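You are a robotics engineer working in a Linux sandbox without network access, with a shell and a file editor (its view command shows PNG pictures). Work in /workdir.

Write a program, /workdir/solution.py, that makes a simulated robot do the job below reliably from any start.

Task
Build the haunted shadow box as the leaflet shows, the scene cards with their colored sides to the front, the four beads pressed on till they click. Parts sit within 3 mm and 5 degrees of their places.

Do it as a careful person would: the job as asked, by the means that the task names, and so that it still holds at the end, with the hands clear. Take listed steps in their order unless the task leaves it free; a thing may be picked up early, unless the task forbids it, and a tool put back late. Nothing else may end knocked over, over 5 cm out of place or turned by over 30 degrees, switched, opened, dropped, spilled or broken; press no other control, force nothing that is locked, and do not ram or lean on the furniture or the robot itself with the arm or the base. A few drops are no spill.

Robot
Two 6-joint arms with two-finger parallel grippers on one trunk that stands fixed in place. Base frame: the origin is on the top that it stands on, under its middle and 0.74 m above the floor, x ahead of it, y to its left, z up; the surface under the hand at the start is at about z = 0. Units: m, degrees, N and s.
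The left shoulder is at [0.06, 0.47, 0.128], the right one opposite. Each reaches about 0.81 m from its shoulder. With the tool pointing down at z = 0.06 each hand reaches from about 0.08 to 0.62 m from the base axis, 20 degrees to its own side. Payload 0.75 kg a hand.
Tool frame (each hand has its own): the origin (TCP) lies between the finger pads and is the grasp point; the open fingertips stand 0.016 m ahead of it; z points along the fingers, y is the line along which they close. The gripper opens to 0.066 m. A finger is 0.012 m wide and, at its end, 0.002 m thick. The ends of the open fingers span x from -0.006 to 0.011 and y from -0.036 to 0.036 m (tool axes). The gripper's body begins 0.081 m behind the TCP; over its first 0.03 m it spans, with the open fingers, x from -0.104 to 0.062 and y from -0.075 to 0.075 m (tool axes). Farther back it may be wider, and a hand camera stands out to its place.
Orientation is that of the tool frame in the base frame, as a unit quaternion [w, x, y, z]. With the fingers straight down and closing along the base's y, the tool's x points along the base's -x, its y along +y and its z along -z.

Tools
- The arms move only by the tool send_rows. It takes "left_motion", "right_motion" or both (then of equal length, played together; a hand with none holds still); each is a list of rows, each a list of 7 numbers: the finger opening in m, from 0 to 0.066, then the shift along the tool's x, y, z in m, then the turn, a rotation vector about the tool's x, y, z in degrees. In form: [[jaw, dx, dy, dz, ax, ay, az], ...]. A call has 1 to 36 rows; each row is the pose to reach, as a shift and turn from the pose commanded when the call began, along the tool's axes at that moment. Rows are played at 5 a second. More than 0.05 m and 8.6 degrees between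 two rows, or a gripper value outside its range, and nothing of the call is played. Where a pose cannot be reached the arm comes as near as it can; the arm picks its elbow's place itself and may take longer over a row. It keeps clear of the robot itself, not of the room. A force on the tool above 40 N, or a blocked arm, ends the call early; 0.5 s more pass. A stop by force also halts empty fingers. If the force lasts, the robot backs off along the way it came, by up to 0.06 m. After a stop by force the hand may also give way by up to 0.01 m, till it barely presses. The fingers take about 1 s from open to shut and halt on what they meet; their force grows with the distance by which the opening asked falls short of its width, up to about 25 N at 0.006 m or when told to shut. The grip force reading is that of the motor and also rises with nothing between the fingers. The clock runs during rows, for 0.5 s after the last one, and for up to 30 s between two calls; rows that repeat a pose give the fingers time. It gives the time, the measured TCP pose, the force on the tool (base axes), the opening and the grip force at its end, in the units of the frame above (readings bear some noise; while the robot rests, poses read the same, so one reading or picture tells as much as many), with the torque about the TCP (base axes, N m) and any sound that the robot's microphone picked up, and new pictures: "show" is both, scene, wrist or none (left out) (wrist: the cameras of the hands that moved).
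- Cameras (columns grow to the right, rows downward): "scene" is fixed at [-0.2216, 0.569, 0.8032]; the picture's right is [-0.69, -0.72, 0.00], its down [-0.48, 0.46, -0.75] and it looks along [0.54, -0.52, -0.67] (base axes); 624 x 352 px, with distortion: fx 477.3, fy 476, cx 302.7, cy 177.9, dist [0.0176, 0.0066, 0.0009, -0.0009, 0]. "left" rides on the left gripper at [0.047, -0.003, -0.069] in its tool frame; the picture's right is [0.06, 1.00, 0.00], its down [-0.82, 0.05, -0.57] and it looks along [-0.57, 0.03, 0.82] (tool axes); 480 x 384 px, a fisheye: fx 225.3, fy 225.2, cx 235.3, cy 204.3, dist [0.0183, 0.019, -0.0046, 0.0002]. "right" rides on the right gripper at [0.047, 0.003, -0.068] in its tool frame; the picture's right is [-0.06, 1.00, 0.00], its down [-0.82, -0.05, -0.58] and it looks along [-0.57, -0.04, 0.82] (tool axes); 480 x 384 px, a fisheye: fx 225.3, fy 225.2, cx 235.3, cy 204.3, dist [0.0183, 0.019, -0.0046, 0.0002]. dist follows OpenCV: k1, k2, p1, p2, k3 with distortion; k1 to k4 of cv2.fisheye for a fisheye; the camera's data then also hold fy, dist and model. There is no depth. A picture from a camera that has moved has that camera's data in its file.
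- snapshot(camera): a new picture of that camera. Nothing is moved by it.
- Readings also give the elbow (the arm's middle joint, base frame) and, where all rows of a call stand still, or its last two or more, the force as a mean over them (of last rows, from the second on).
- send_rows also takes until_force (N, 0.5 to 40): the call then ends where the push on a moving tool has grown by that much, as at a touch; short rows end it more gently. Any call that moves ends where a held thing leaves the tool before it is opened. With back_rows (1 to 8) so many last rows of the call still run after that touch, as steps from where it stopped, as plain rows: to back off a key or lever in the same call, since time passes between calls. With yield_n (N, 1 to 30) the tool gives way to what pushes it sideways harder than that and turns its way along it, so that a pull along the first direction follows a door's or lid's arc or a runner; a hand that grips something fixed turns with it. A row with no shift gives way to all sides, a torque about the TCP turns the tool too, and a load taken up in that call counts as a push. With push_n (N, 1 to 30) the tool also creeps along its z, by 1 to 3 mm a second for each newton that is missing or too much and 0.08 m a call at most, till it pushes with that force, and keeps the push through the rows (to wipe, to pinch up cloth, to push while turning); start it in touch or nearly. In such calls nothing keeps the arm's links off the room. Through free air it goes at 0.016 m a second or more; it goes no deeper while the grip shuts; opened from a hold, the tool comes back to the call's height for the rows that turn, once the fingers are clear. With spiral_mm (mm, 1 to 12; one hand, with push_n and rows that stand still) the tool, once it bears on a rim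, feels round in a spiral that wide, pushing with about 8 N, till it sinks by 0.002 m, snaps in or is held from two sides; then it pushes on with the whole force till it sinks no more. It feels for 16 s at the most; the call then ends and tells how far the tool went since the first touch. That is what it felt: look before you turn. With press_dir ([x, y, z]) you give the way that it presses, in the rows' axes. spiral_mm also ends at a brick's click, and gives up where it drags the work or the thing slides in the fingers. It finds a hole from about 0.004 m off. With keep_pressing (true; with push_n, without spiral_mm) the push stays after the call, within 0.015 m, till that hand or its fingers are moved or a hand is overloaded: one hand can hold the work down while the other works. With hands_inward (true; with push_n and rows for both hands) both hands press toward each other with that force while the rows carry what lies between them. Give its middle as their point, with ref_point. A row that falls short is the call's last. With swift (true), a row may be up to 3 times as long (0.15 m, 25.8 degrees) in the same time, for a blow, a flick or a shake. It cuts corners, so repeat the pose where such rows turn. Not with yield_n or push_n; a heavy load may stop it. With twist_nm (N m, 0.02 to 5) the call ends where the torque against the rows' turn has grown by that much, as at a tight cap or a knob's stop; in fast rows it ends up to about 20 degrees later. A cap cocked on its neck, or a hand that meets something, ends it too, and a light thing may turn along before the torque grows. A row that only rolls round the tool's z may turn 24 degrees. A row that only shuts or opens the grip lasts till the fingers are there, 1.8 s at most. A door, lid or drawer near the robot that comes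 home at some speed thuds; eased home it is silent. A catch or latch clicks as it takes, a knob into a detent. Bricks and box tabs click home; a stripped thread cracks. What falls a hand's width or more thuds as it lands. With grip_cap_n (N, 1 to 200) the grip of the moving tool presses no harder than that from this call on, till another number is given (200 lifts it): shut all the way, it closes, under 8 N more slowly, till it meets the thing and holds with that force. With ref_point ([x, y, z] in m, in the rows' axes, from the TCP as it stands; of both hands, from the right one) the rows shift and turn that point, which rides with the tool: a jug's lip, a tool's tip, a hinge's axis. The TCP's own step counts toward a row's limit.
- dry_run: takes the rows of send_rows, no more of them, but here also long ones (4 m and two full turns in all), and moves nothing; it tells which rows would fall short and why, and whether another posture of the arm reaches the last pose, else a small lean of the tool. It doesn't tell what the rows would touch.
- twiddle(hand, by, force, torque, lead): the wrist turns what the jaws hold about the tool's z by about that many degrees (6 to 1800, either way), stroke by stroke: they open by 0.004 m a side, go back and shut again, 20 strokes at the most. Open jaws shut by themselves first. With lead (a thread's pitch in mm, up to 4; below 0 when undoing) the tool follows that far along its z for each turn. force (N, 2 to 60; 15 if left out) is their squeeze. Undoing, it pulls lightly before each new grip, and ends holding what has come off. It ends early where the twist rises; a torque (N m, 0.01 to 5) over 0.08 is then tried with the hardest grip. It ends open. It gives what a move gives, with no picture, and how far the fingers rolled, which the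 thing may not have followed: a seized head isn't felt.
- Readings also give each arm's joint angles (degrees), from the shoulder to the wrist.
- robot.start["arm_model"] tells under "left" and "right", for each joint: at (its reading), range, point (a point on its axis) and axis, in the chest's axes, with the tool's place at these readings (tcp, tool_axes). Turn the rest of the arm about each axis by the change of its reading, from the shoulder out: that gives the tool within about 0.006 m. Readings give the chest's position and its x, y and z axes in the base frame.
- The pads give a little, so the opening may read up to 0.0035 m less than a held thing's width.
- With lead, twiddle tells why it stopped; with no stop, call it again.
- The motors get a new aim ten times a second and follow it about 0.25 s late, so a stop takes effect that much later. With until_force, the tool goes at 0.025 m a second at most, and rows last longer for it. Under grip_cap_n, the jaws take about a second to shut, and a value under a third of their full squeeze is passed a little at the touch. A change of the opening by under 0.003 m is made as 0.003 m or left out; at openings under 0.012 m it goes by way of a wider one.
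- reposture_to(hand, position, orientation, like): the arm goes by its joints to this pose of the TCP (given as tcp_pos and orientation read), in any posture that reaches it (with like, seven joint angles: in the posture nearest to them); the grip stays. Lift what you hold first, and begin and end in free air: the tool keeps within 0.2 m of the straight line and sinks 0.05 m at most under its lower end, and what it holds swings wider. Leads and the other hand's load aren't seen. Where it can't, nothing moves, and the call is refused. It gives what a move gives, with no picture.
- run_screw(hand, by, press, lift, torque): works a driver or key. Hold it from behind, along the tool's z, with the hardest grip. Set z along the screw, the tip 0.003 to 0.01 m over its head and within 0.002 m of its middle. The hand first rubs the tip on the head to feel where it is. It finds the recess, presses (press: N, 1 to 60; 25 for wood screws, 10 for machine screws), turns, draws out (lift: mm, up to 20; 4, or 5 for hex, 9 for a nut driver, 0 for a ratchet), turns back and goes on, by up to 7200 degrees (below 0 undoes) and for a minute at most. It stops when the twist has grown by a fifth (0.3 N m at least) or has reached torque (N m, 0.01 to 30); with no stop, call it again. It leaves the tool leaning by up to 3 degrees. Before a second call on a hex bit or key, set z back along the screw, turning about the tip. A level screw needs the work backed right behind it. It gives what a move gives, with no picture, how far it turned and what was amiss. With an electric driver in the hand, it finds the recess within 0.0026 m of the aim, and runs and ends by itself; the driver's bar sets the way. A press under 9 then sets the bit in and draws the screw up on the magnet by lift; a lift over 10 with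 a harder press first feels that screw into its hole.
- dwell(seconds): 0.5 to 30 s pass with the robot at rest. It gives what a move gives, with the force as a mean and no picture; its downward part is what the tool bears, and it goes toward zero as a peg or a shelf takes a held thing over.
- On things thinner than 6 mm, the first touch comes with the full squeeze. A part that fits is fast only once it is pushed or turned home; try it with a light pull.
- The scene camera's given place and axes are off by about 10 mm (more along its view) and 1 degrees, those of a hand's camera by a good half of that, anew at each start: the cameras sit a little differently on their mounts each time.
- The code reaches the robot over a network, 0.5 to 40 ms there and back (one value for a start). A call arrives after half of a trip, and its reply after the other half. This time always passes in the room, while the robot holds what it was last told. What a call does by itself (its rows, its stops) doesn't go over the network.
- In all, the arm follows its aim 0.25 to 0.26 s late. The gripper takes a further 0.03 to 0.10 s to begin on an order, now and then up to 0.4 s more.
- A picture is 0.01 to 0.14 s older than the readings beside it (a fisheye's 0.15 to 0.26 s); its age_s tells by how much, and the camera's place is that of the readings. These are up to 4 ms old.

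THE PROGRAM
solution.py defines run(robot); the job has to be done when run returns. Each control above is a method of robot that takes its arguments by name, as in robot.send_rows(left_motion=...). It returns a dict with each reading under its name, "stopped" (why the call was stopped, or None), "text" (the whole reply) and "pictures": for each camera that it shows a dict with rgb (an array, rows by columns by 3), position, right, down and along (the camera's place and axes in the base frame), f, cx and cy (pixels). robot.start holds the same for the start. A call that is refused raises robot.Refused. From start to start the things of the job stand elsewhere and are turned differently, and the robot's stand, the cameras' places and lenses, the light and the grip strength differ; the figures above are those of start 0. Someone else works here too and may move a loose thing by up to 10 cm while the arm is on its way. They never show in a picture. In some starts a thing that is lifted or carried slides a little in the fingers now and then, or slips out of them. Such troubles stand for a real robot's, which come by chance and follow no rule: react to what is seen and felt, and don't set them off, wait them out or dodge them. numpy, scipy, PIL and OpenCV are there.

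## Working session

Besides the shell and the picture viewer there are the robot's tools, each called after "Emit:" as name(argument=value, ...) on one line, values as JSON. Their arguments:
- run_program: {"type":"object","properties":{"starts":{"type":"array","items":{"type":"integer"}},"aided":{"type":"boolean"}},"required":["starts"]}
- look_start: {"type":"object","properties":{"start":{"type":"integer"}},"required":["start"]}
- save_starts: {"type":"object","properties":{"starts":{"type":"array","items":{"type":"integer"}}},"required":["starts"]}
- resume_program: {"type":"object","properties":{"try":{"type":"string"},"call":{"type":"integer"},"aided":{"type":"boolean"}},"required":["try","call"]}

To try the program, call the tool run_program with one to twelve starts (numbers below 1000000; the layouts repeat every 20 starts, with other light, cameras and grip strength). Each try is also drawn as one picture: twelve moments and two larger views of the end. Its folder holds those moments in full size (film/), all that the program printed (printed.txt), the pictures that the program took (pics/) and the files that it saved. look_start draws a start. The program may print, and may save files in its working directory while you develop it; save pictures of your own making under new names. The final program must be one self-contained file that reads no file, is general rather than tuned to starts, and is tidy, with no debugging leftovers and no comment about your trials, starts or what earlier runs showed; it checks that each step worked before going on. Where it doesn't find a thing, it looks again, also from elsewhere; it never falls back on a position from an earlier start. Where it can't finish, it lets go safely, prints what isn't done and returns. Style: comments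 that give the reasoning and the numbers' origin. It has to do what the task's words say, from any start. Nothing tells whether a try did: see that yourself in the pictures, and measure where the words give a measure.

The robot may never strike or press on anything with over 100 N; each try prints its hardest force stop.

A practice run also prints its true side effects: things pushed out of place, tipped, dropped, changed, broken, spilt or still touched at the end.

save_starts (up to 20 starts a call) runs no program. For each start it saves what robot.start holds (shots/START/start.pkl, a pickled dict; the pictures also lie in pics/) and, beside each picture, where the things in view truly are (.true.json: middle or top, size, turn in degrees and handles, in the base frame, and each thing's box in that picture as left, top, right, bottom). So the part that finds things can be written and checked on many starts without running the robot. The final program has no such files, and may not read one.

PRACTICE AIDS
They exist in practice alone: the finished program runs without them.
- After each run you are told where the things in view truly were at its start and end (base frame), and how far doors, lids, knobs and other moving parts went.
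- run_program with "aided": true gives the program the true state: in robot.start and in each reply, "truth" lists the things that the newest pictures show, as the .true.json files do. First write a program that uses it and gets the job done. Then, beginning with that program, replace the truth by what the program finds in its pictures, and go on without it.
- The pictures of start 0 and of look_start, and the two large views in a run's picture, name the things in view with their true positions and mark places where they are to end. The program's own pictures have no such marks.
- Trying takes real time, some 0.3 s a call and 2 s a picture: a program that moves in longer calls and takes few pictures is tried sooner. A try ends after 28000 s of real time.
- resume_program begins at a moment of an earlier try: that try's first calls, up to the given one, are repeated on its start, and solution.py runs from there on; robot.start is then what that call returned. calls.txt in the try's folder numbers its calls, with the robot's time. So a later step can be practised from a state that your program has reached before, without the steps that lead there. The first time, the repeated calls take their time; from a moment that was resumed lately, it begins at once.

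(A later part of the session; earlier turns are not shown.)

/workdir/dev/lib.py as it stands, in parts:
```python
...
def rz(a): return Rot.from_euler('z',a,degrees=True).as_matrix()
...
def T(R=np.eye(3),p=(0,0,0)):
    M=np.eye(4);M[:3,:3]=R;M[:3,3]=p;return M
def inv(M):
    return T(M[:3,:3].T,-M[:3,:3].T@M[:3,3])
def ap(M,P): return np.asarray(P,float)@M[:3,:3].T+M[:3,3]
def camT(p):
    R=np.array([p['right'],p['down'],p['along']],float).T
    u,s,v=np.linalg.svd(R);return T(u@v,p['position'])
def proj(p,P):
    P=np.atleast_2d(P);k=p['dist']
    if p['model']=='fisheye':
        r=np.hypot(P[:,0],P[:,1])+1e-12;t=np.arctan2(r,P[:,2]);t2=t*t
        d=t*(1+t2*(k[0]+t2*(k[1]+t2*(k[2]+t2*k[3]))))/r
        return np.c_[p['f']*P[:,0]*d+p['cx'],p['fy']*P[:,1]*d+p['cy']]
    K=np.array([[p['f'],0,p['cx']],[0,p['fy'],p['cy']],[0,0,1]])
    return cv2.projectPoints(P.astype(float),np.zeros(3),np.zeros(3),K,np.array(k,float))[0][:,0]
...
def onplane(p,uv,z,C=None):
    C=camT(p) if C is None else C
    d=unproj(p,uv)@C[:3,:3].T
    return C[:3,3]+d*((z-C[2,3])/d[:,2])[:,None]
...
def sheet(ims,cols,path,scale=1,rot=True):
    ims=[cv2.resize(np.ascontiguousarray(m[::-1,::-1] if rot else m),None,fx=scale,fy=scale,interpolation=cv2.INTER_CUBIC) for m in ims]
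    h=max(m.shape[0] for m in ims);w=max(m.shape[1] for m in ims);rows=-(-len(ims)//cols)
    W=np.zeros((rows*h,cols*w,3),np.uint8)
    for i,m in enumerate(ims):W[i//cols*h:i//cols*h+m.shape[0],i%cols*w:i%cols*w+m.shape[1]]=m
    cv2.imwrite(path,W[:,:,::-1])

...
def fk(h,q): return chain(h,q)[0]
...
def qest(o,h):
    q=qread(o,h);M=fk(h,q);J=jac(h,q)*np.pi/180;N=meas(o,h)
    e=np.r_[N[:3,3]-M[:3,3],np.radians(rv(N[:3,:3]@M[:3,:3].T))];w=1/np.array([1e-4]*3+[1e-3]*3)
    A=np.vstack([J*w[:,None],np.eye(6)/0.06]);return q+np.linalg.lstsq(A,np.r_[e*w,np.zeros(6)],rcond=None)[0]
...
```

Emit:
run_program(starts=[0,2,7,9], aided=true)

```text
start 0: the program ran to its end; ended at 169 s after 149 calls; force stops 3, the hardest at 51 N; side effects: none; picture: runs/008_start0/film.png
truly, at the start (base frame, m): shadow box base middle [0.336, -0.047, 0.073], turned -86.0 degrees; grooved wall middle [0.261, 0.33, 0.067], turned -90.0 degrees; grooved wall middle [0.385, 0.33, 0.067], turned -90.0 degrees; white scene card middle [0.371, 0.195, 0.059], turned -90.0 degrees; green scene card middle [0.231, 0.195, 0.059], turned -90.0 degrees; black scene card middle [0.415, 0.195, 0.059], turned -90.0 degrees; purple scene card middle [0.323, 0.195, 0.059], turned -90.0 degrees; blue scene card middle [0.277, 0.195, 0.059], turned -90.0 degrees; battery candle middle [0.364, -0.415, 0.041], turned -82.0 degrees; battery candle middle [0.432, -0.406, 0.041], turned -82.0 degrees; shadow box roof middle [0.372, -0.277, 0.032], turned -82.0 degrees; ghost figure middle [0.283, -0.351, 0.032], turned -82.0 degrees; pumpkin figure middle [0.266, -0.226, 0.03], turned -82.0 degrees; cat figure middle [0.275, -0.288, 0.034], turned -82.0 degrees; bat figure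 middle [0.292, -0.418, 0.027], turned -82.0 degrees; cap bead middle [0.217, -0.242, 0.028], turned 98.0 degrees
truly, at the end (base frame, m): shadow box base middle [0.336, -0.047, 0.073], turned -86.0 degrees; grooved wall middle [0.261, 0.33, 0.067], turned -90.0 degrees; grooved wall middle [0.385, 0.33, 0.067], turned -90.0 degrees; white scene card middle [0.371, 0.195, 0.059], turned -90.0 degrees; green scene card middle [0.231, 0.195, 0.059], turned -90.0 degrees; black scene card middle [0.415, 0.195, 0.059], turned -90.0 degrees; purple scene card middle [0.323, 0.195, 0.059], turned -90.0 degrees; blue scene card middle [0.277, 0.195, 0.059], turned -90.0 degrees; battery candle middle [0.364, -0.415, 0.041], turned -82.0 degrees; battery candle middle [0.432, -0.406, 0.041], turned -82.0 degrees; shadow box roof middle [0.372, -0.277, 0.032], turned -82.0 degrees; ghost figure middle [0.283, -0.351, 0.032], turned -82.0 degrees; pumpkin figure middle [0.266, -0.226, 0.03], turned -82.0 degrees; cat figure middle [0.275, -0.288, 0.034], turned -82.0 degrees; bat figure middle [0.292, -0.418, 0.027], turned -82.0 degrees; cap bead middle [0.217, -0.242, 0.028], turned 98.0 degrees

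start 2: the program ran to its end; ended at 171 s after 149 calls; force stops 3, the hardest at 44 N; side effects: none; picture: runs/008_start2/film.png
truly, at the start (base frame, m): shadow box base middle [0.289, -0.036, 0.073], turned -91.0 degrees; grooved wall middle [0.261, 0.345, 0.067], turned -90.0 degrees; grooved wall middle [0.385, 0.345, 0.067], turned -90.0 degrees; white scene card middle [0.371, 0.21, 0.059], turned -90.0 degrees; green scene card middle [0.231, 0.21, 0.059], turned -90.0 degrees; black scene card middle [0.415, 0.21, 0.059], turned -90.0 degrees; purple scene card middle [0.323, 0.21, 0.059], turned -90.0 degrees; blue scene card middle [0.277, 0.21, 0.059], turned -90.0 degrees; battery candle middle [0.335, -0.422, 0.041], turned -91.0 degrees; battery candle middle [0.403, -0.424, 0.041], turned -91.0 degrees; shadow box roof middle [0.364, -0.287, 0.032], turned -91.0 degrees; ghost figure middle [0.265, -0.346, 0.032], turned -91.0 degrees; pumpkin figure middle [0.268, -0.22, 0.03], turned -91.0 degrees; cat figure middle [0.266, -0.283, 0.034], turned -91.0 degrees; bat figure middle [0.263, -0.413, 0.027], turned -91.0 degrees; cap bead middle [0.217, -0.227, 0.028], turned 89.0 degrees
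truly, at the end (base frame, m): shadow box base middle [0.289, -0.024, 0.073], turned -93.0 degrees; grooved wall middle [0.261, 0.345, 0.067], turned -90.0 degrees; grooved wall middle [0.385, 0.345, 0.067], turned -90.0 degrees; white scene card middle [0.371, 0.21, 0.059], turned -90.0 degrees; green scene card middle [0.231, 0.21, 0.059], turned -90.0 degrees; black scene card middle [0.415, 0.21, 0.059], turned -90.0 degrees; purple scene card middle [0.323, 0.21, 0.059], turned -90.0 degrees; blue scene card middle [0.277, 0.21, 0.059], turned -90.0 degrees; battery candle middle [0.335, -0.422, 0.041], turned -91.0 degrees; battery candle middle [0.403, -0.424, 0.041], turned -91.0 degrees; shadow box roof middle [0.364, -0.287, 0.032], turned -91.0 degrees; ghost figure middle [0.265, -0.346, 0.032], turned -91.0 degrees; pumpkin figure middle [0.268, -0.22, 0.03], turned -91.0 degrees; cat figure middle [0.266, -0.283, 0.034], turned -91.0 degrees; bat figure middle [0.263, -0.413, 0.027], turned -91.0 degrees; cap bead middle [0.217, -0.227, 0.028], turned 89.0 degrees

start 7: the program ran to its end; ended at 172 s after 149 calls; force stops 3, the hardest at 49 N; side effects: none; picture: runs/008_start7/film.png
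truly, at the start (base frame, m): shadow box base middle [0.289, -0.033, 0.073], turned -87.0 degrees; grooved wall middle [0.276, 0.337, 0.067], turned -97.0 degrees; grooved wall middle [0.399, 0.323, 0.067], turned -97.0 degrees; white scene card middle [0.37, 0.19, 0.059], turned -97.0 degrees; green scene card middle [0.231, 0.206, 0.059], turned -97.0 degrees; black scene card middle [0.414, 0.185, 0.059], turned -97.0 degrees; purple scene card middle [0.322, 0.196, 0.059], turned -97.0 degrees; blue scene card middle [0.277, 0.201, 0.059], turned -97.0 degrees; battery candle middle [0.351, -0.407, 0.041], turned -87.0 degrees; battery candle middle [0.419, -0.403, 0.041], turned -87.0 degrees; shadow box roof middle [0.369, -0.27, 0.032], turned -87.0 degrees; ghost figure middle [0.274, -0.337, 0.032], turned -87.0 degrees; pumpkin figure middle [0.267, -0.211, 0.03], turned -87.0 degrees; cat figure middle [0.271, -0.274, 0.034], turned -87.0 degrees; bat figure middle [0.279, -0.404, 0.027], turned -87.0 degrees; cap bead middle [0.216, -0.223, 0.028], turned 93.0 degrees
truly, at the end (base frame, m): shadow box base middle [0.29, -0.033, 0.073], turned -87.0 degrees; grooved wall middle [0.276, 0.337, 0.067], turned -97.0 degrees; grooved wall middle [0.399, 0.323, 0.067], turned -97.0 degrees; white scene card middle [0.37, 0.19, 0.059], turned -97.0 degrees; green scene card middle [0.231, 0.206, 0.059], turned -97.0 degrees; black scene card middle [0.414, 0.185, 0.059], turned -97.0 degrees; purple scene card middle [0.322, 0.196, 0.059], turned -97.0 degrees; blue scene card middle [0.277, 0.201, 0.059], turned -97.0 degrees; battery candle middle [0.351, -0.407, 0.041], turned -87.0 degrees; battery candle middle [0.419, -0.403, 0.041], turned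 -87.0 degrees; shadow box roof middle [0.369, -0.27, 0.032], turned -87.0 degrees; ghost figure middle [0.274, -0.337, 0.032], turned -87.0 degrees; pumpkin figure middle [0.267, -0.211, 0.03], turned -87.0 degrees; cat figure middle [0.271, -0.274, 0.034], turned -87.0 degrees; bat figure middle [0.279, -0.404, 0.027], turned -87.0 degrees; cap bead middle [0.216, -0.223, 0.028], turned 93.0 degrees

start 9: the program ran to its end; ended at 169 s after 149 calls; force stops 3, the hardest at 50 N; side effects: none; picture: runs/008_start9/film.png
truly, at the start (base frame, m): shadow box base middle [0.353, -0.037, 0.073], turned -90.0 degrees; grooved wall middle [0.268, 0.34, 0.067], turned -93.0 degrees; grooved wall middle [0.392, 0.333, 0.067], turned -93.0 degrees; white scene card middle [0.371, 0.199, 0.059], turned -93.0 degrees; green scene card middle [0.231, 0.206, 0.059], turned -93.0 degrees; black scene card middle [0.415, 0.197, 0.059], turned -93.0 degrees; purple scene card middle [0.323, 0.201, 0.059], turned -93.0 degrees; blue scene card middle [0.277, 0.204, 0.059], turned -93.0 degrees; battery candle middle [0.34, -0.42, 0.041], turned -96.0 degrees; battery candle middle [0.408, -0.426, 0.041], turned -96.0 degrees; shadow box roof middle [0.379, -0.287, 0.032], turned -96.0 degrees; ghost figure middle [0.276, -0.338, 0.032], turned -96.0 degrees; pumpkin figure middle [0.288, -0.213, 0.03], turned -96.0 degrees; cat figure middle [0.282, -0.275, 0.034], turned -96.0 degrees; bat figure middle [0.269, -0.406, 0.027], turned -96.0 degrees; cap bead middle [0.236, -0.217, 0.028], turned 84.0 degrees
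truly, at the end (base frame, m): shadow box base middle [0.353, -0.037, 0.073], turned -90.0 degrees; grooved wall middle [0.268, 0.34, 0.067], turned -93.0 degrees; grooved wall middle [0.392, 0.333, 0.067], turned -93.0 degrees; white scene card middle [0.371, 0.199, 0.059], turned -93.0 degrees; green scene card middle [0.231, 0.206, 0.059], turned -93.0 degrees; black scene card middle [0.415, 0.197, 0.059], turned -93.0 degrees; purple scene card middle [0.323, 0.201, 0.059], turned -93.0 degrees; blue scene card middle [0.277, 0.204, 0.059], turned -93.0 degrees; battery candle middle [0.34, -0.42, 0.041], turned -96.0 degrees; battery candle middle [0.408, -0.426, 0.041], turned -96.0 degrees; shadow box roof middle [0.379, -0.287, 0.032], turned -96.0 degrees; ghost figure middle [0.276, -0.338, 0.032], turned -96.0 degrees; pumpkin figure middle [0.288, -0.213, 0.03], turned -96.0 degrees; cat figure middle [0.282, -0.275, 0.034], turned -96.0 degrees; bat figure middle [0.269, -0.406, 0.027], turned -96.0 degrees; cap bead middle [0.236, -0.217, 0.028], turned 84.0 degrees
```

```bash
cd /workdir/dev; ls -la --time-style=full-iso ../runs/008*/{solution.py,rec.pkl} | cut -c30-; grep -v -e ^left -e ^chest -e elbow ../runs/008_start0/dbg.txt | head -60 | cut -c1-250; python3 -c "
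from lib import *
np.set_printoptions(precision=2,suppress=True,linewidth=170)
for t,h,q,o in pickle.load(open('../runs/008_start0/rec.pkl','rb')):
    print(t,qest(o,h)-q,(o[h+'_tcp_pos']-fk(h,q)[:3,3])*1000,o[h+'_mean force'],o[h+'_torque'])
"
```

```text
05 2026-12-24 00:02:34.592660824 +0000 ../runs/008_start0/rec.pkl
38 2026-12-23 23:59:25.723713264 +0000 ../runs/008_start0/solution.py
60 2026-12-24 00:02:45.170430050 +0000 ../runs/008_start2/rec.pkl
38 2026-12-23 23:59:28.829742686 +0000 ../runs/008_start2/solution.py
88 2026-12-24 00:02:41.274669663 +0000 ../runs/008_start7/rec.pkl
38 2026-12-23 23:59:28.624649409 +0000 ../runs/008_start7/solution.py
19 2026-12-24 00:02:37.344499612 +0000 ../runs/008_start9/rec.pkl
38 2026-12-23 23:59:28.525443818 +0000 ../runs/008_start9/solution.py
time: 107.5
right_tcp_pos: [0.1316, -0.1245, 0.0204]
right_orientation: [0.001, 0.001, 1.0, -0.007]
right_ft_force: [0.3, -0.4, 0.9]
right_mean force: [-0.98, -14.72, 38.82]
right_torque: [-0.05, 0.04, 0.02]
right_opening: 0.0
right_gripper_force: 0.0
right_joint angles: [78.4, 12.3, 0.0, 116.6, -0.2, 51.9, 78.7]
right joints allow a turn about the tool's z of: [90.0, -250.0]
stops so far: 1, the hardest at 48 N
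stopped in row 3 (right hand): the force on the tool passed its limit at 48 N (the readings are from after the stop); the commanded pose is now the measured one
time: 111.9
right_tcp_pos: [0.1317, -0.1229, 0.0205]
right_orientation: [0.002, 0.001, 1.0, 0.0]
right_ft_force: [0.1, -1.1, 2.4]
right_mean force: [-2.15, -14.26, 39.25]
right_torque: [0.09, 0.04, 0.01]
right_opening: 0.0
right_gripper_force: 0.1
right_joint angles: [78.4, 12.1, 0.0, 116.9, -0.2, 50.9, 78.6]
right joints allow a turn about the tool's z of: [90.0, -250.0]
stops so far: 2, the hardest at 48 N
stopped in row 3 (right hand): the force on the tool passed its limit at 48 N (the readings are from after the stop); the commanded pose is now the measured one
time: 116.2
right_tcp_pos: [0.1317, -0.1231, 0.0205]
right_orientation: [0.003, 0.001, 1.0, 0.005]
right_ft_force: [0.3, -0.6, 0.9]
right_torque: [0.07, 0.05, -0.01]
right_opening: 0.0
right_gripper_force: 0.1
right_joint angles: [78.4, 11.8, 0.0, 117.4, -0.2, 50.2, 78.6]
right joints allow a turn about the tool's z of: [90.0, -250.0]
stops so far: 3, the hardest at 51 N
stopped in row 2 (right hand): the force on the tool passed its limit at 51 N (the readings are from after the stop); the commanded pose is now the measured one
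time: 125.0
right_tcp_pos: [0.1314, -0.1203, 0.0387]
right_orientation: [0.004, 0.0, 1.0, 0.01]
right_ft_force: [0.1, 1.3, 2.1]
right_torque: [-0.05, 0.05, 0.0]
right_opening: 0.0
right_gripper_force: 0.0
right_joint angles: [78.6, 9.7, 0.0, 116.1, -0.2, 53.0, 78.7]
right joints allow a turn about the tool's z of: [90.0, -250.0]
stops so far: 3, the hardest at 51 N
time: 127.6
right_tcp_pos: [0.1309, -0.1196, 0.0203]
right_orientation: [0.004, -0.001, 1.0, 0.014]
right_ft_force: [-2.0, -2.7, 13.0]
right_mean force: [-0.79, -2.71, 12.69]
right_torque: [-0.12, 0.14, 0.06]
right_opening: 0.0
right_gripper_force: 0.5
right_joint angles: [78.6, 11.7, 0.0, 117.4, -0.2, 49.2, 78.6]
right joints allow a turn about the tool's z of: [90.0, -250.0]
stops so far: 3, the hardest at 51 N
time: 129.1
right_tcp_pos: [0.1303, -0.1285, 0.0567]
right_orientation: [0.002, 0.0, 1.0, -0.005]
right_ft_force: [0.3, -0.8, -2.9]
jit0.0001 [ 0.29  0.5   0.65 -0.03  0.08  0.53] [-2.3 -3.5 -5.8] [0.87, 1.95, -0.12] [0.06, 0.04, 0.04]
jit0.0001 [ 0.31  0.49  0.66 -0.02  0.07  0.54] [-2.4 -3.5 -5.8] [-0.04, -0.1, -0.52] [0.08, 0.04, 0.01]
jit0.0001 [ 0.31  0.5   0.62 -0.02  0.11  0.54] [-2.4 -3.5 -5.7] [-0.25, -0.49, -0.86] [0.05, 0.02, 0.0]
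jit0.0001 [ 0.3   0.52  0.62 -0.03  0.09  0.53] [-2.3 -3.4 -5.8] [0.06, 0.5, -0.8] [0.04, 0.0, -0.03]
jit0.0001 [ 0.3   0.5   0.6  -0.03  0.12  0.53] [-2.3 -3.4 -5.6] [-0.37, -0.98, -0.86] [0.04, -0.02, -0.05]
jit0.0001 [ 0.3   0.51  0.6  -0.03  0.1   0.54] [-2.3 -3.3 -5.6] [-0.92, -0.67, -0.5] [0.04, 0.02, -0.02]
jit0.0001 [ 0.29  0.5   0.58 -0.03  0.12  0.53] [-2.2 -3.3 -5.5] [-0.34, -0.83, -0.35] [0.04, 0.0, -0.02]
jit0.0001 [ 0.29  0.51  0.57 -0.03  0.1   0.53] [-2.2 -3.2 -5.5] [-0.13, -0.96, -0.79] [0.06, -0.01, -0.03]
jit0.0003 [ 0.28  0.49  0.55 -0.04  0.13  0.53] [-2.1 -3.2 -5.3] [-0.47, -0.42, -0.84] [0.06, -0.02, -0.03]
jit0.0003 [ 0.28  0.53  0.58 -0.04  0.07  0.53] [-2.1 -3.1 -5.6] [-0.31, -0.5, -0.49] [0.02, 0.02, -0.01]
jit0.0003 [ 0.29  0.51  0.48 -0.03  0.17  0.53] [-2.1 -2.9 -5. ] [-0.35, -0.75, -0.69] [0.05, 0.01, -0.02]
jit0.0003 [ 0.29  0.53  0.51 -0.03  0.11  0.53] [-2.1 -2.9 -5.3] [-0.6, -0.7, -0.57] [0.02, 0.04, -0.01]
jit0.0003 [ 0.28  0.51  0.46 -0.04  0.17  0.53] [-2.  -2.8 -4.9] [-0.43, -0.46, -0.38] [0.02, 0.01, 0.0]
jit0.0003 [ 0.26  0.53  0.49 -0.02  0.11  0.47] [-2.  -2.8 -5.2] [-0.46, -0.58, -0.42] [0.01, -0.02, -0.02]
jit0.0003 [ 0.28  0.52  0.44 -0.06  0.22  0.48] [-2.  -2.9 -4.9] [-0.62, -0.83, -0.54] [-0.03, 0.0, -0.03]
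jit0.0003 [ 0.26  0.53  0.48 -0.04  0.17  0.47] [-2.  -2.9 -5.1] [-0.73, -0.93, -0.7] [0.08, -0.01, -0.06]
jit0.001 [ 0.25  0.51  0.42 -0.05  0.23  0.47] [-1.9 -2.8 -4.7] [-0.46, -1.3, -1.04] [0.08, -0.03, -0.05]
jit0.001 [ 0.26  0.58  0.52 -0.07  0.24  0.47] [-2.  -3.4 -5.6] [-0.67, -1.75, -1.26] [0.02, -0.03, 0.0]
jit0.001 [ 0.2   0.58  0.39 -0.04  0.29  0.5 ] [-1.7 -3.  -5. ] [-0.41, 0.62, 0.16] [-0.06, 0.05, -0.08]
jit0.001 [ 0.15  0.65  0.52 -0.04  0.09  0.47] [-1.4 -3.1 -6. ] [-0.6, -0.15, -0.82] [0.05, 0.0, -0.12]
jit0.001 [ 0.04  0.55  0.36 -0.05  0.31  0.37] [-0.8 -3.1 -4.7] [-0.89, -0.05, 0.17] [-0.08, 0.01, -0.06]
jit0.001 [ 0.04  0.61  0.51 -0.05  0.07  0.37] [-0.8 -3.1 -5.7] [-0.87, -0.11, 0.24] [-0.07, 0.05, -0.09]
jit0.001 [ 0.05  0.58  0.35 -0.1   0.18  0.39] [-0.6 -2.6 -4.8] [-0.57, -0.33, 0.63] [-0.01, -0.01, -0.02]
jit0.001 [ 0.05  0.66  0.48 -0.1  -0.02  0.39] [-0.6 -2.6 -5.8] [0.03, -0.39, -0.4] [0.06, -0.01, -0.02]
jit0.003 [ 0.05  0.55  0.37 -0.09  0.15  0.38] [-0.6 -2.6 -4.7] [-0.19, -1.45, -0.26] [0.05, -0.02, 0.01]
jit0.003 [ 0.04  0.77  0.73 -0.08 -0.12  0.37] [-0.8 -3.6 -7.6] [0.34, -0.66, -1.37] [0.04, -0.01, 0.01]
jit0.003 [ 0.03  0.57  0.33 -0.07  0.36  0.37] [-0.7 -3.1 -4.6] [0.09, 0.43, 0.26] [-0.09, 0.04, -0.05]
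jit0.003 [ 0.05  0.71  0.75 -0.11  0.05  0.33] [-0.9 -4.3 -7.4] [-0.6, -0.35, -1.56] [0.06, 0.01, -0.01]
jit0.003 [ 0.01  0.52  0.36 -0.06  0.31  0.36] [-0.6 -3.1 -4.5] [-0.16, 0.02, -0.03] [-0.1, 0.02, 0.02]
jit0.003 [ 0.04  0.74  0.71 -0.09  0.09  0.38] [-0.9 -4.2 -7.4] [0.0, -0.02, -1.4] [0.06, -0.01, 0.02]
jit0.003 [ 0.02  0.52  0.34 -0.06  0.32  0.36] [-0.6 -3.  -4.4] [-0.26, 1.31, 0.17] [-0.05, 0.05, -0.07]
jit0.003 [ 0.01  0.75  0.68 -0.09 -0.07  0.36] [-0.6 -3.5 -7.3] [-0.29, 0.22, -1.11] [0.07, -0.04, -0.04]
press [-0.33  0.21  0.35 -0.01  0.37 -0.14] [ 1.2 -4.4 -2.7] [0.22, -1.89, 1.35] [-0.07, 0.02, 0.03]
press [-0.3  -0.1   0.04  0.    0.96 -0.13] [ 1.1 -3.7  0.5] [0.34, -2.2, 9.3] [-0.15, 0.09, 0.06]
press [-0.29 -0.74 -0.19  0.02  1.74 -0.13] [ 1.  -3.6  5.4] [-0.85, -7.12, 21.72] [-0.35, 0.28, 0.1]
press [-0.22 -1.46 -0.33 -0.09  2.46 -0.01] [ 0.9 -3.7 10.4] [-0.9, -10.85, 31.03] [-0.45, 0.38, 0.17]
press [-0.28 -2.14 -0.52 -0.26  3.43  0.  ] [ 1.6 -4.5 15.4] [-0.98, -14.72, 38.82] [-0.05, 0.04, 0.02]
press [-0.25 -2.8  -0.76 -0.21  3.86  0.  ] [ 1.6 -2.8 20.5] [-0.57, -2.32, 7.21] [-0.15, 0.08, 0.05]
press [-0.24 -3.52 -0.89 -0.21  4.6  -0.04] [ 1.5 -2.8 25.4] [-0.57, -6.13, 20.34] [-0.29, 0.24, 0.11]
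press [-0.22 -4.3  -0.94 -0.21  5.22 -0.03] [ 1.4 -2.8 30.4] [-1.39, -10.78, 30.92] [-0.41, 0.37, 0.1]
press [-0.27 -5.03 -1.08 -0.21  6.03 -0.06] [ 1.7 -2.9 35.5] [-2.15, -14.26, 39.25] [0.09, 0.04, 0.01]
press [-0.26 -5.72 -1.25 -0.2   6.9  -0.05] [ 1.6 -2.9 40.4] [-0.34, -2.86, 11.46] [-0.21, 0.19, 0.07]
press [-0.26 -6.55 -1.24 -0.18  7.53 -0.06] [ 1.5 -3.  45.4] [-0.84, -7.78, 21.25] [-0.38, 0.29, 0.07]
press [-0.23 -7.41 -1.18 -0.22  8.08 -0.03] [ 1.4 -3.  50.4] [-2.19, -12.0, 32.81] [-0.49, 0.33, 0.13]Traceback (most recent call last):
  File "<string>", line 5, in <module>
    print(t,qest(o,h)-q,(o[h+'_tcp_pos']-fk(h,q)[:3,3])*1000,o[h+'_mean force'],o[h+'_torque'])
                                                             ~^^^^^^^^^^^^^^^^^
KeyError: 'right_mean force'
```

```bash
cd /workdir/dev
python3 -c "
from lib import *
log=pickle.load(open('../runs/008_start0/log.pkl','rb'))
sheet([log[i]['rgb'] for i in (0,2,4,5,11,18)],3,'../v/a.png',1.3)
sheet([log[i]['rgb'] for i in range(20,28)],4,'../v/b.png',0.9)
"
```

```text
(no output)
```

View /workdir/v/a.png

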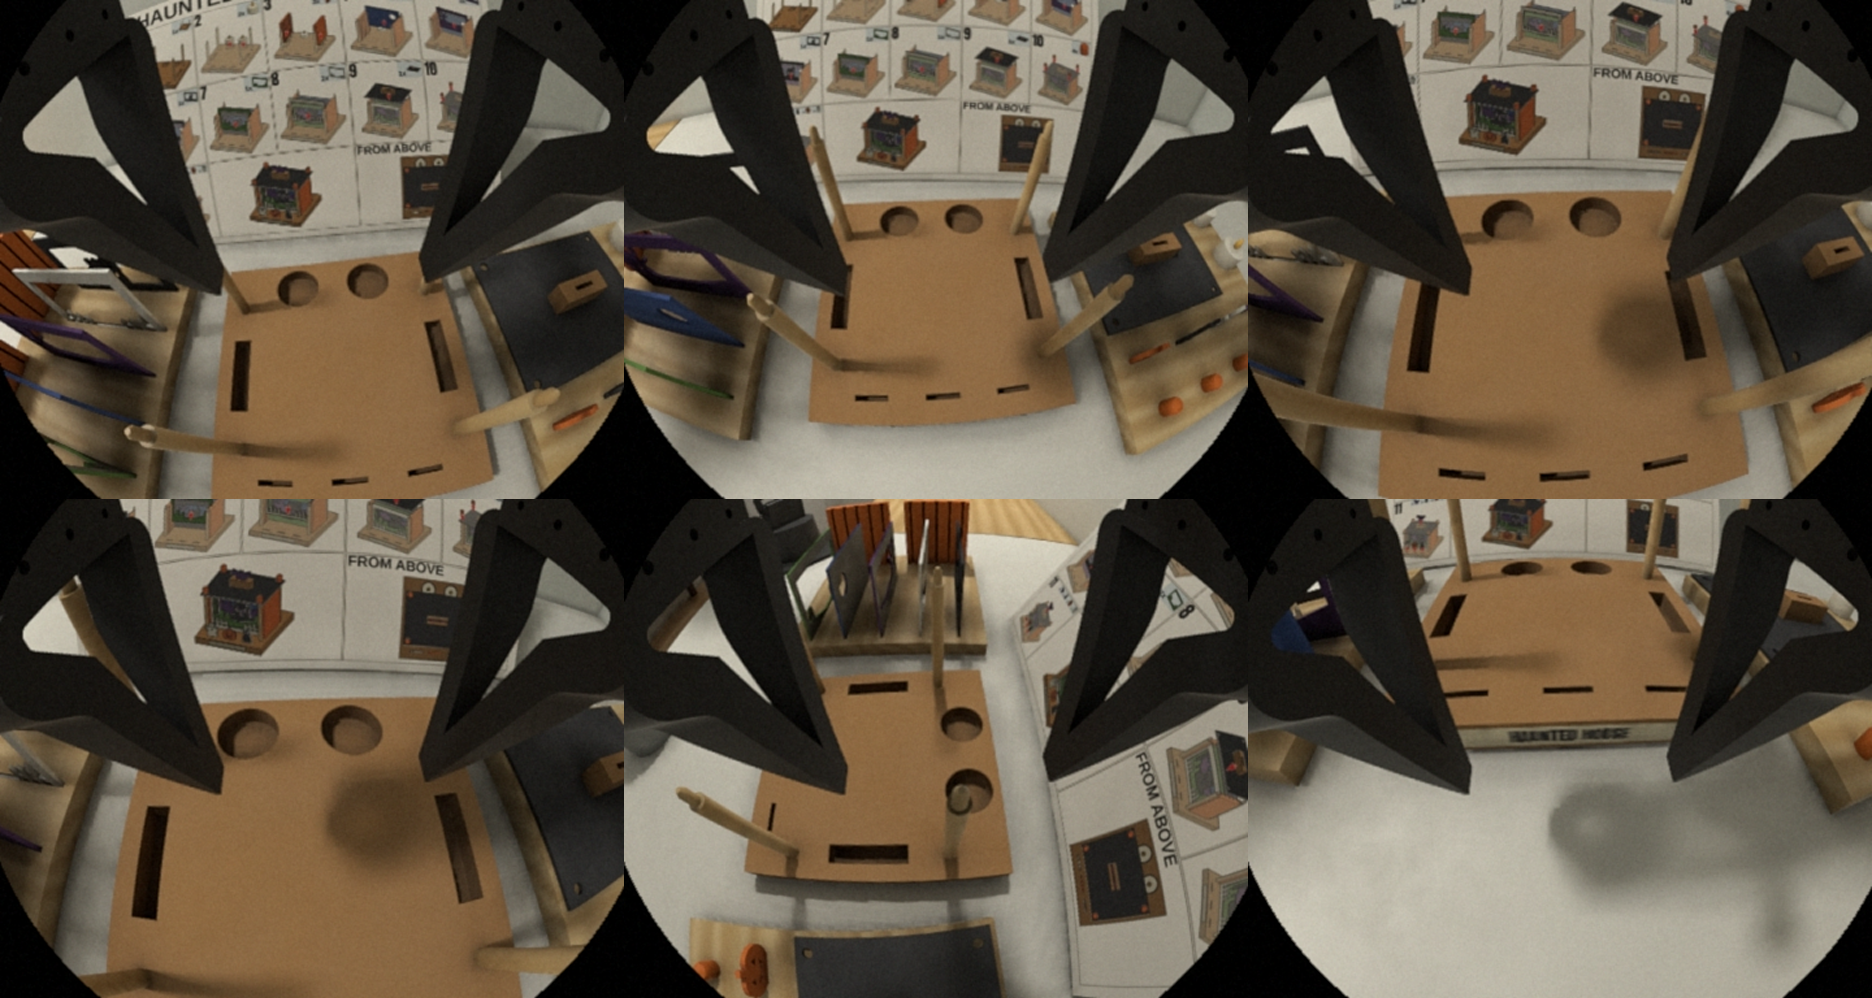

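View /workdir/v/b.png

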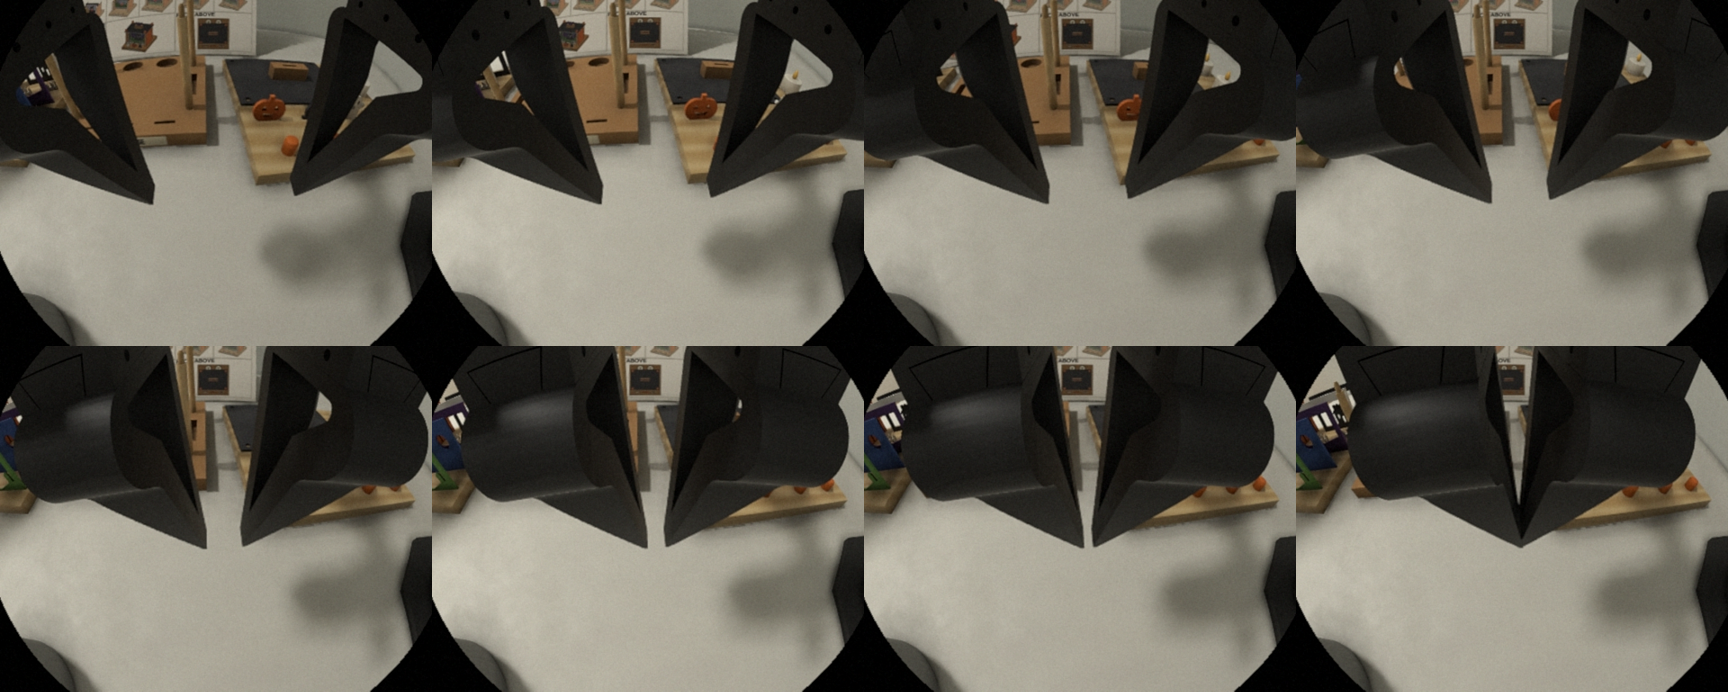

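```bash
cd /workdir/dev; cat >> lib.py <<'EOF'
def rectify(p,C,origin,U,V,ur,vr,s=4,grid=10):
    """picture of the plane origin+u*U+v*V (mm), u to the right, v up; C = camera pose in that frame (m)"""
    u,v=np.meshgrid(np.arange(ur[0],ur[1],1/s),np.arange(vr[1],vr[0],-1/s))
    P=(np.array(origin)+u[...,None]*np.array(U)+v[...,None]*np.array(V)).reshape(-1,3)/1000
    q=proj(p,ap(inv(C),P)).reshape(*u.shape,2).astype(np.float32)
    im=cv2.remap(p['rgb'],q[...,0],q[...,1],cv2.INTER_CUBIC)
    for a in range(-400,400,grid):
        x=int((a-ur[0])*s);y=int((vr[1]-a)*s)
        if 0<=x<im.shape[1]:
            for b in range(-400,400,grid):
                yy=int((vr[1]-b)*s)
                if 0<=yy<im.shape[0]:cv2.circle(im,(x,yy),1,(0,255,255),-1)
            if a%(2*grid)==0:cv2.putText(im,str(a),(x-10,12),0,.4,(255,255,0))
        if 0<=y<im.shape[0] and a%(2*grid)==0:cv2.putText(im,str(a),(0,y+4),0,.4,(255,255,0))
    return im
def truthT(p,name,k=0):
    t=[t for t in p['truth'] if name in t['name']][k];return T(rz(t['yaw']+90),[*t['centre'][:2],0])
def pnp(p,uv,P,C0):
    from scipy.optimize import least_squares
    def f(x): return (proj(p,ap(inv(C0@T(Rot.from_rotvec(x[3:]).as_matrix(),x[:3])),P))-uv).ravel()
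    x=least_squares(f,np.zeros(6)).x;print('pnp',np.abs(f(x)).max(),x[:3]*1000,np.degrees(x[3:]));return C0@T(Rot.from_rotvec(x[3:]).as_matrix(),x[:3])
EOF
python3 -c "
from lib import *
log=pickle.load(open('../runs/008_start0/log.pkl','rb'))
p=log[11];C=inv(truthT(p,'base'))@camT(p)
def px(x,y,i,j): return [479-(x-624*i+.5)/1.3+.5,383-(y-499.2*j+.5)/1.3+.5]
uv=np.array([px(745.5,872,1,1),px(1012,875,1,1),px(979,670,1,1)])
print(onplane(p,uv,0.018,C))
p2=log[2];C2=inv(truthT(p,'base'))@camT(p2)
uv2=np.array([px(808.5,421,1,0),px(1077,402,1,0),px(1027,199,1,0)])
print(onplane(p2,uv2,0.018,C2))
C=pnp(p,uv,np.array([[-.105,-.1,.018],[.105,-.1,.018],[.105,.1,.018]]),C)
C2=pnp(p2,uv2,np.array([[-.105,.1,.018],[-.105,-.1,.018],[.105,-.1,.018]]),C2)
sheet([rectify(a,b,[0,0,18],[0,-1,0],[1,0,0],(-110,110),(-115,115)) for a,b in ((p,C),(p2,C2))],2,'../v/a.png',1,False)
"
```

```text
[[-0.11336728 -0.09341921  0.018     ]
 [ 0.10144515 -0.10796059  0.018     ]
 [ 0.11527379  0.09946949  0.018     ]]
[[-0.1063368   0.10159832  0.018     ]
 [-0.11850435 -0.10695221  0.018     ]
 [ 0.08853944 -0.11942504  0.018     ]]
pnp 0.047130073932720506 [-22.48921421  -7.48917184  12.36756073] [-1.72956928  5.65934518 -1.34566919]
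pnp 5.684341886080802e-14 [ 42.85470551 -10.28241865  13.77790998] [-1.31860415 -4.99223513 -7.85490273]
```

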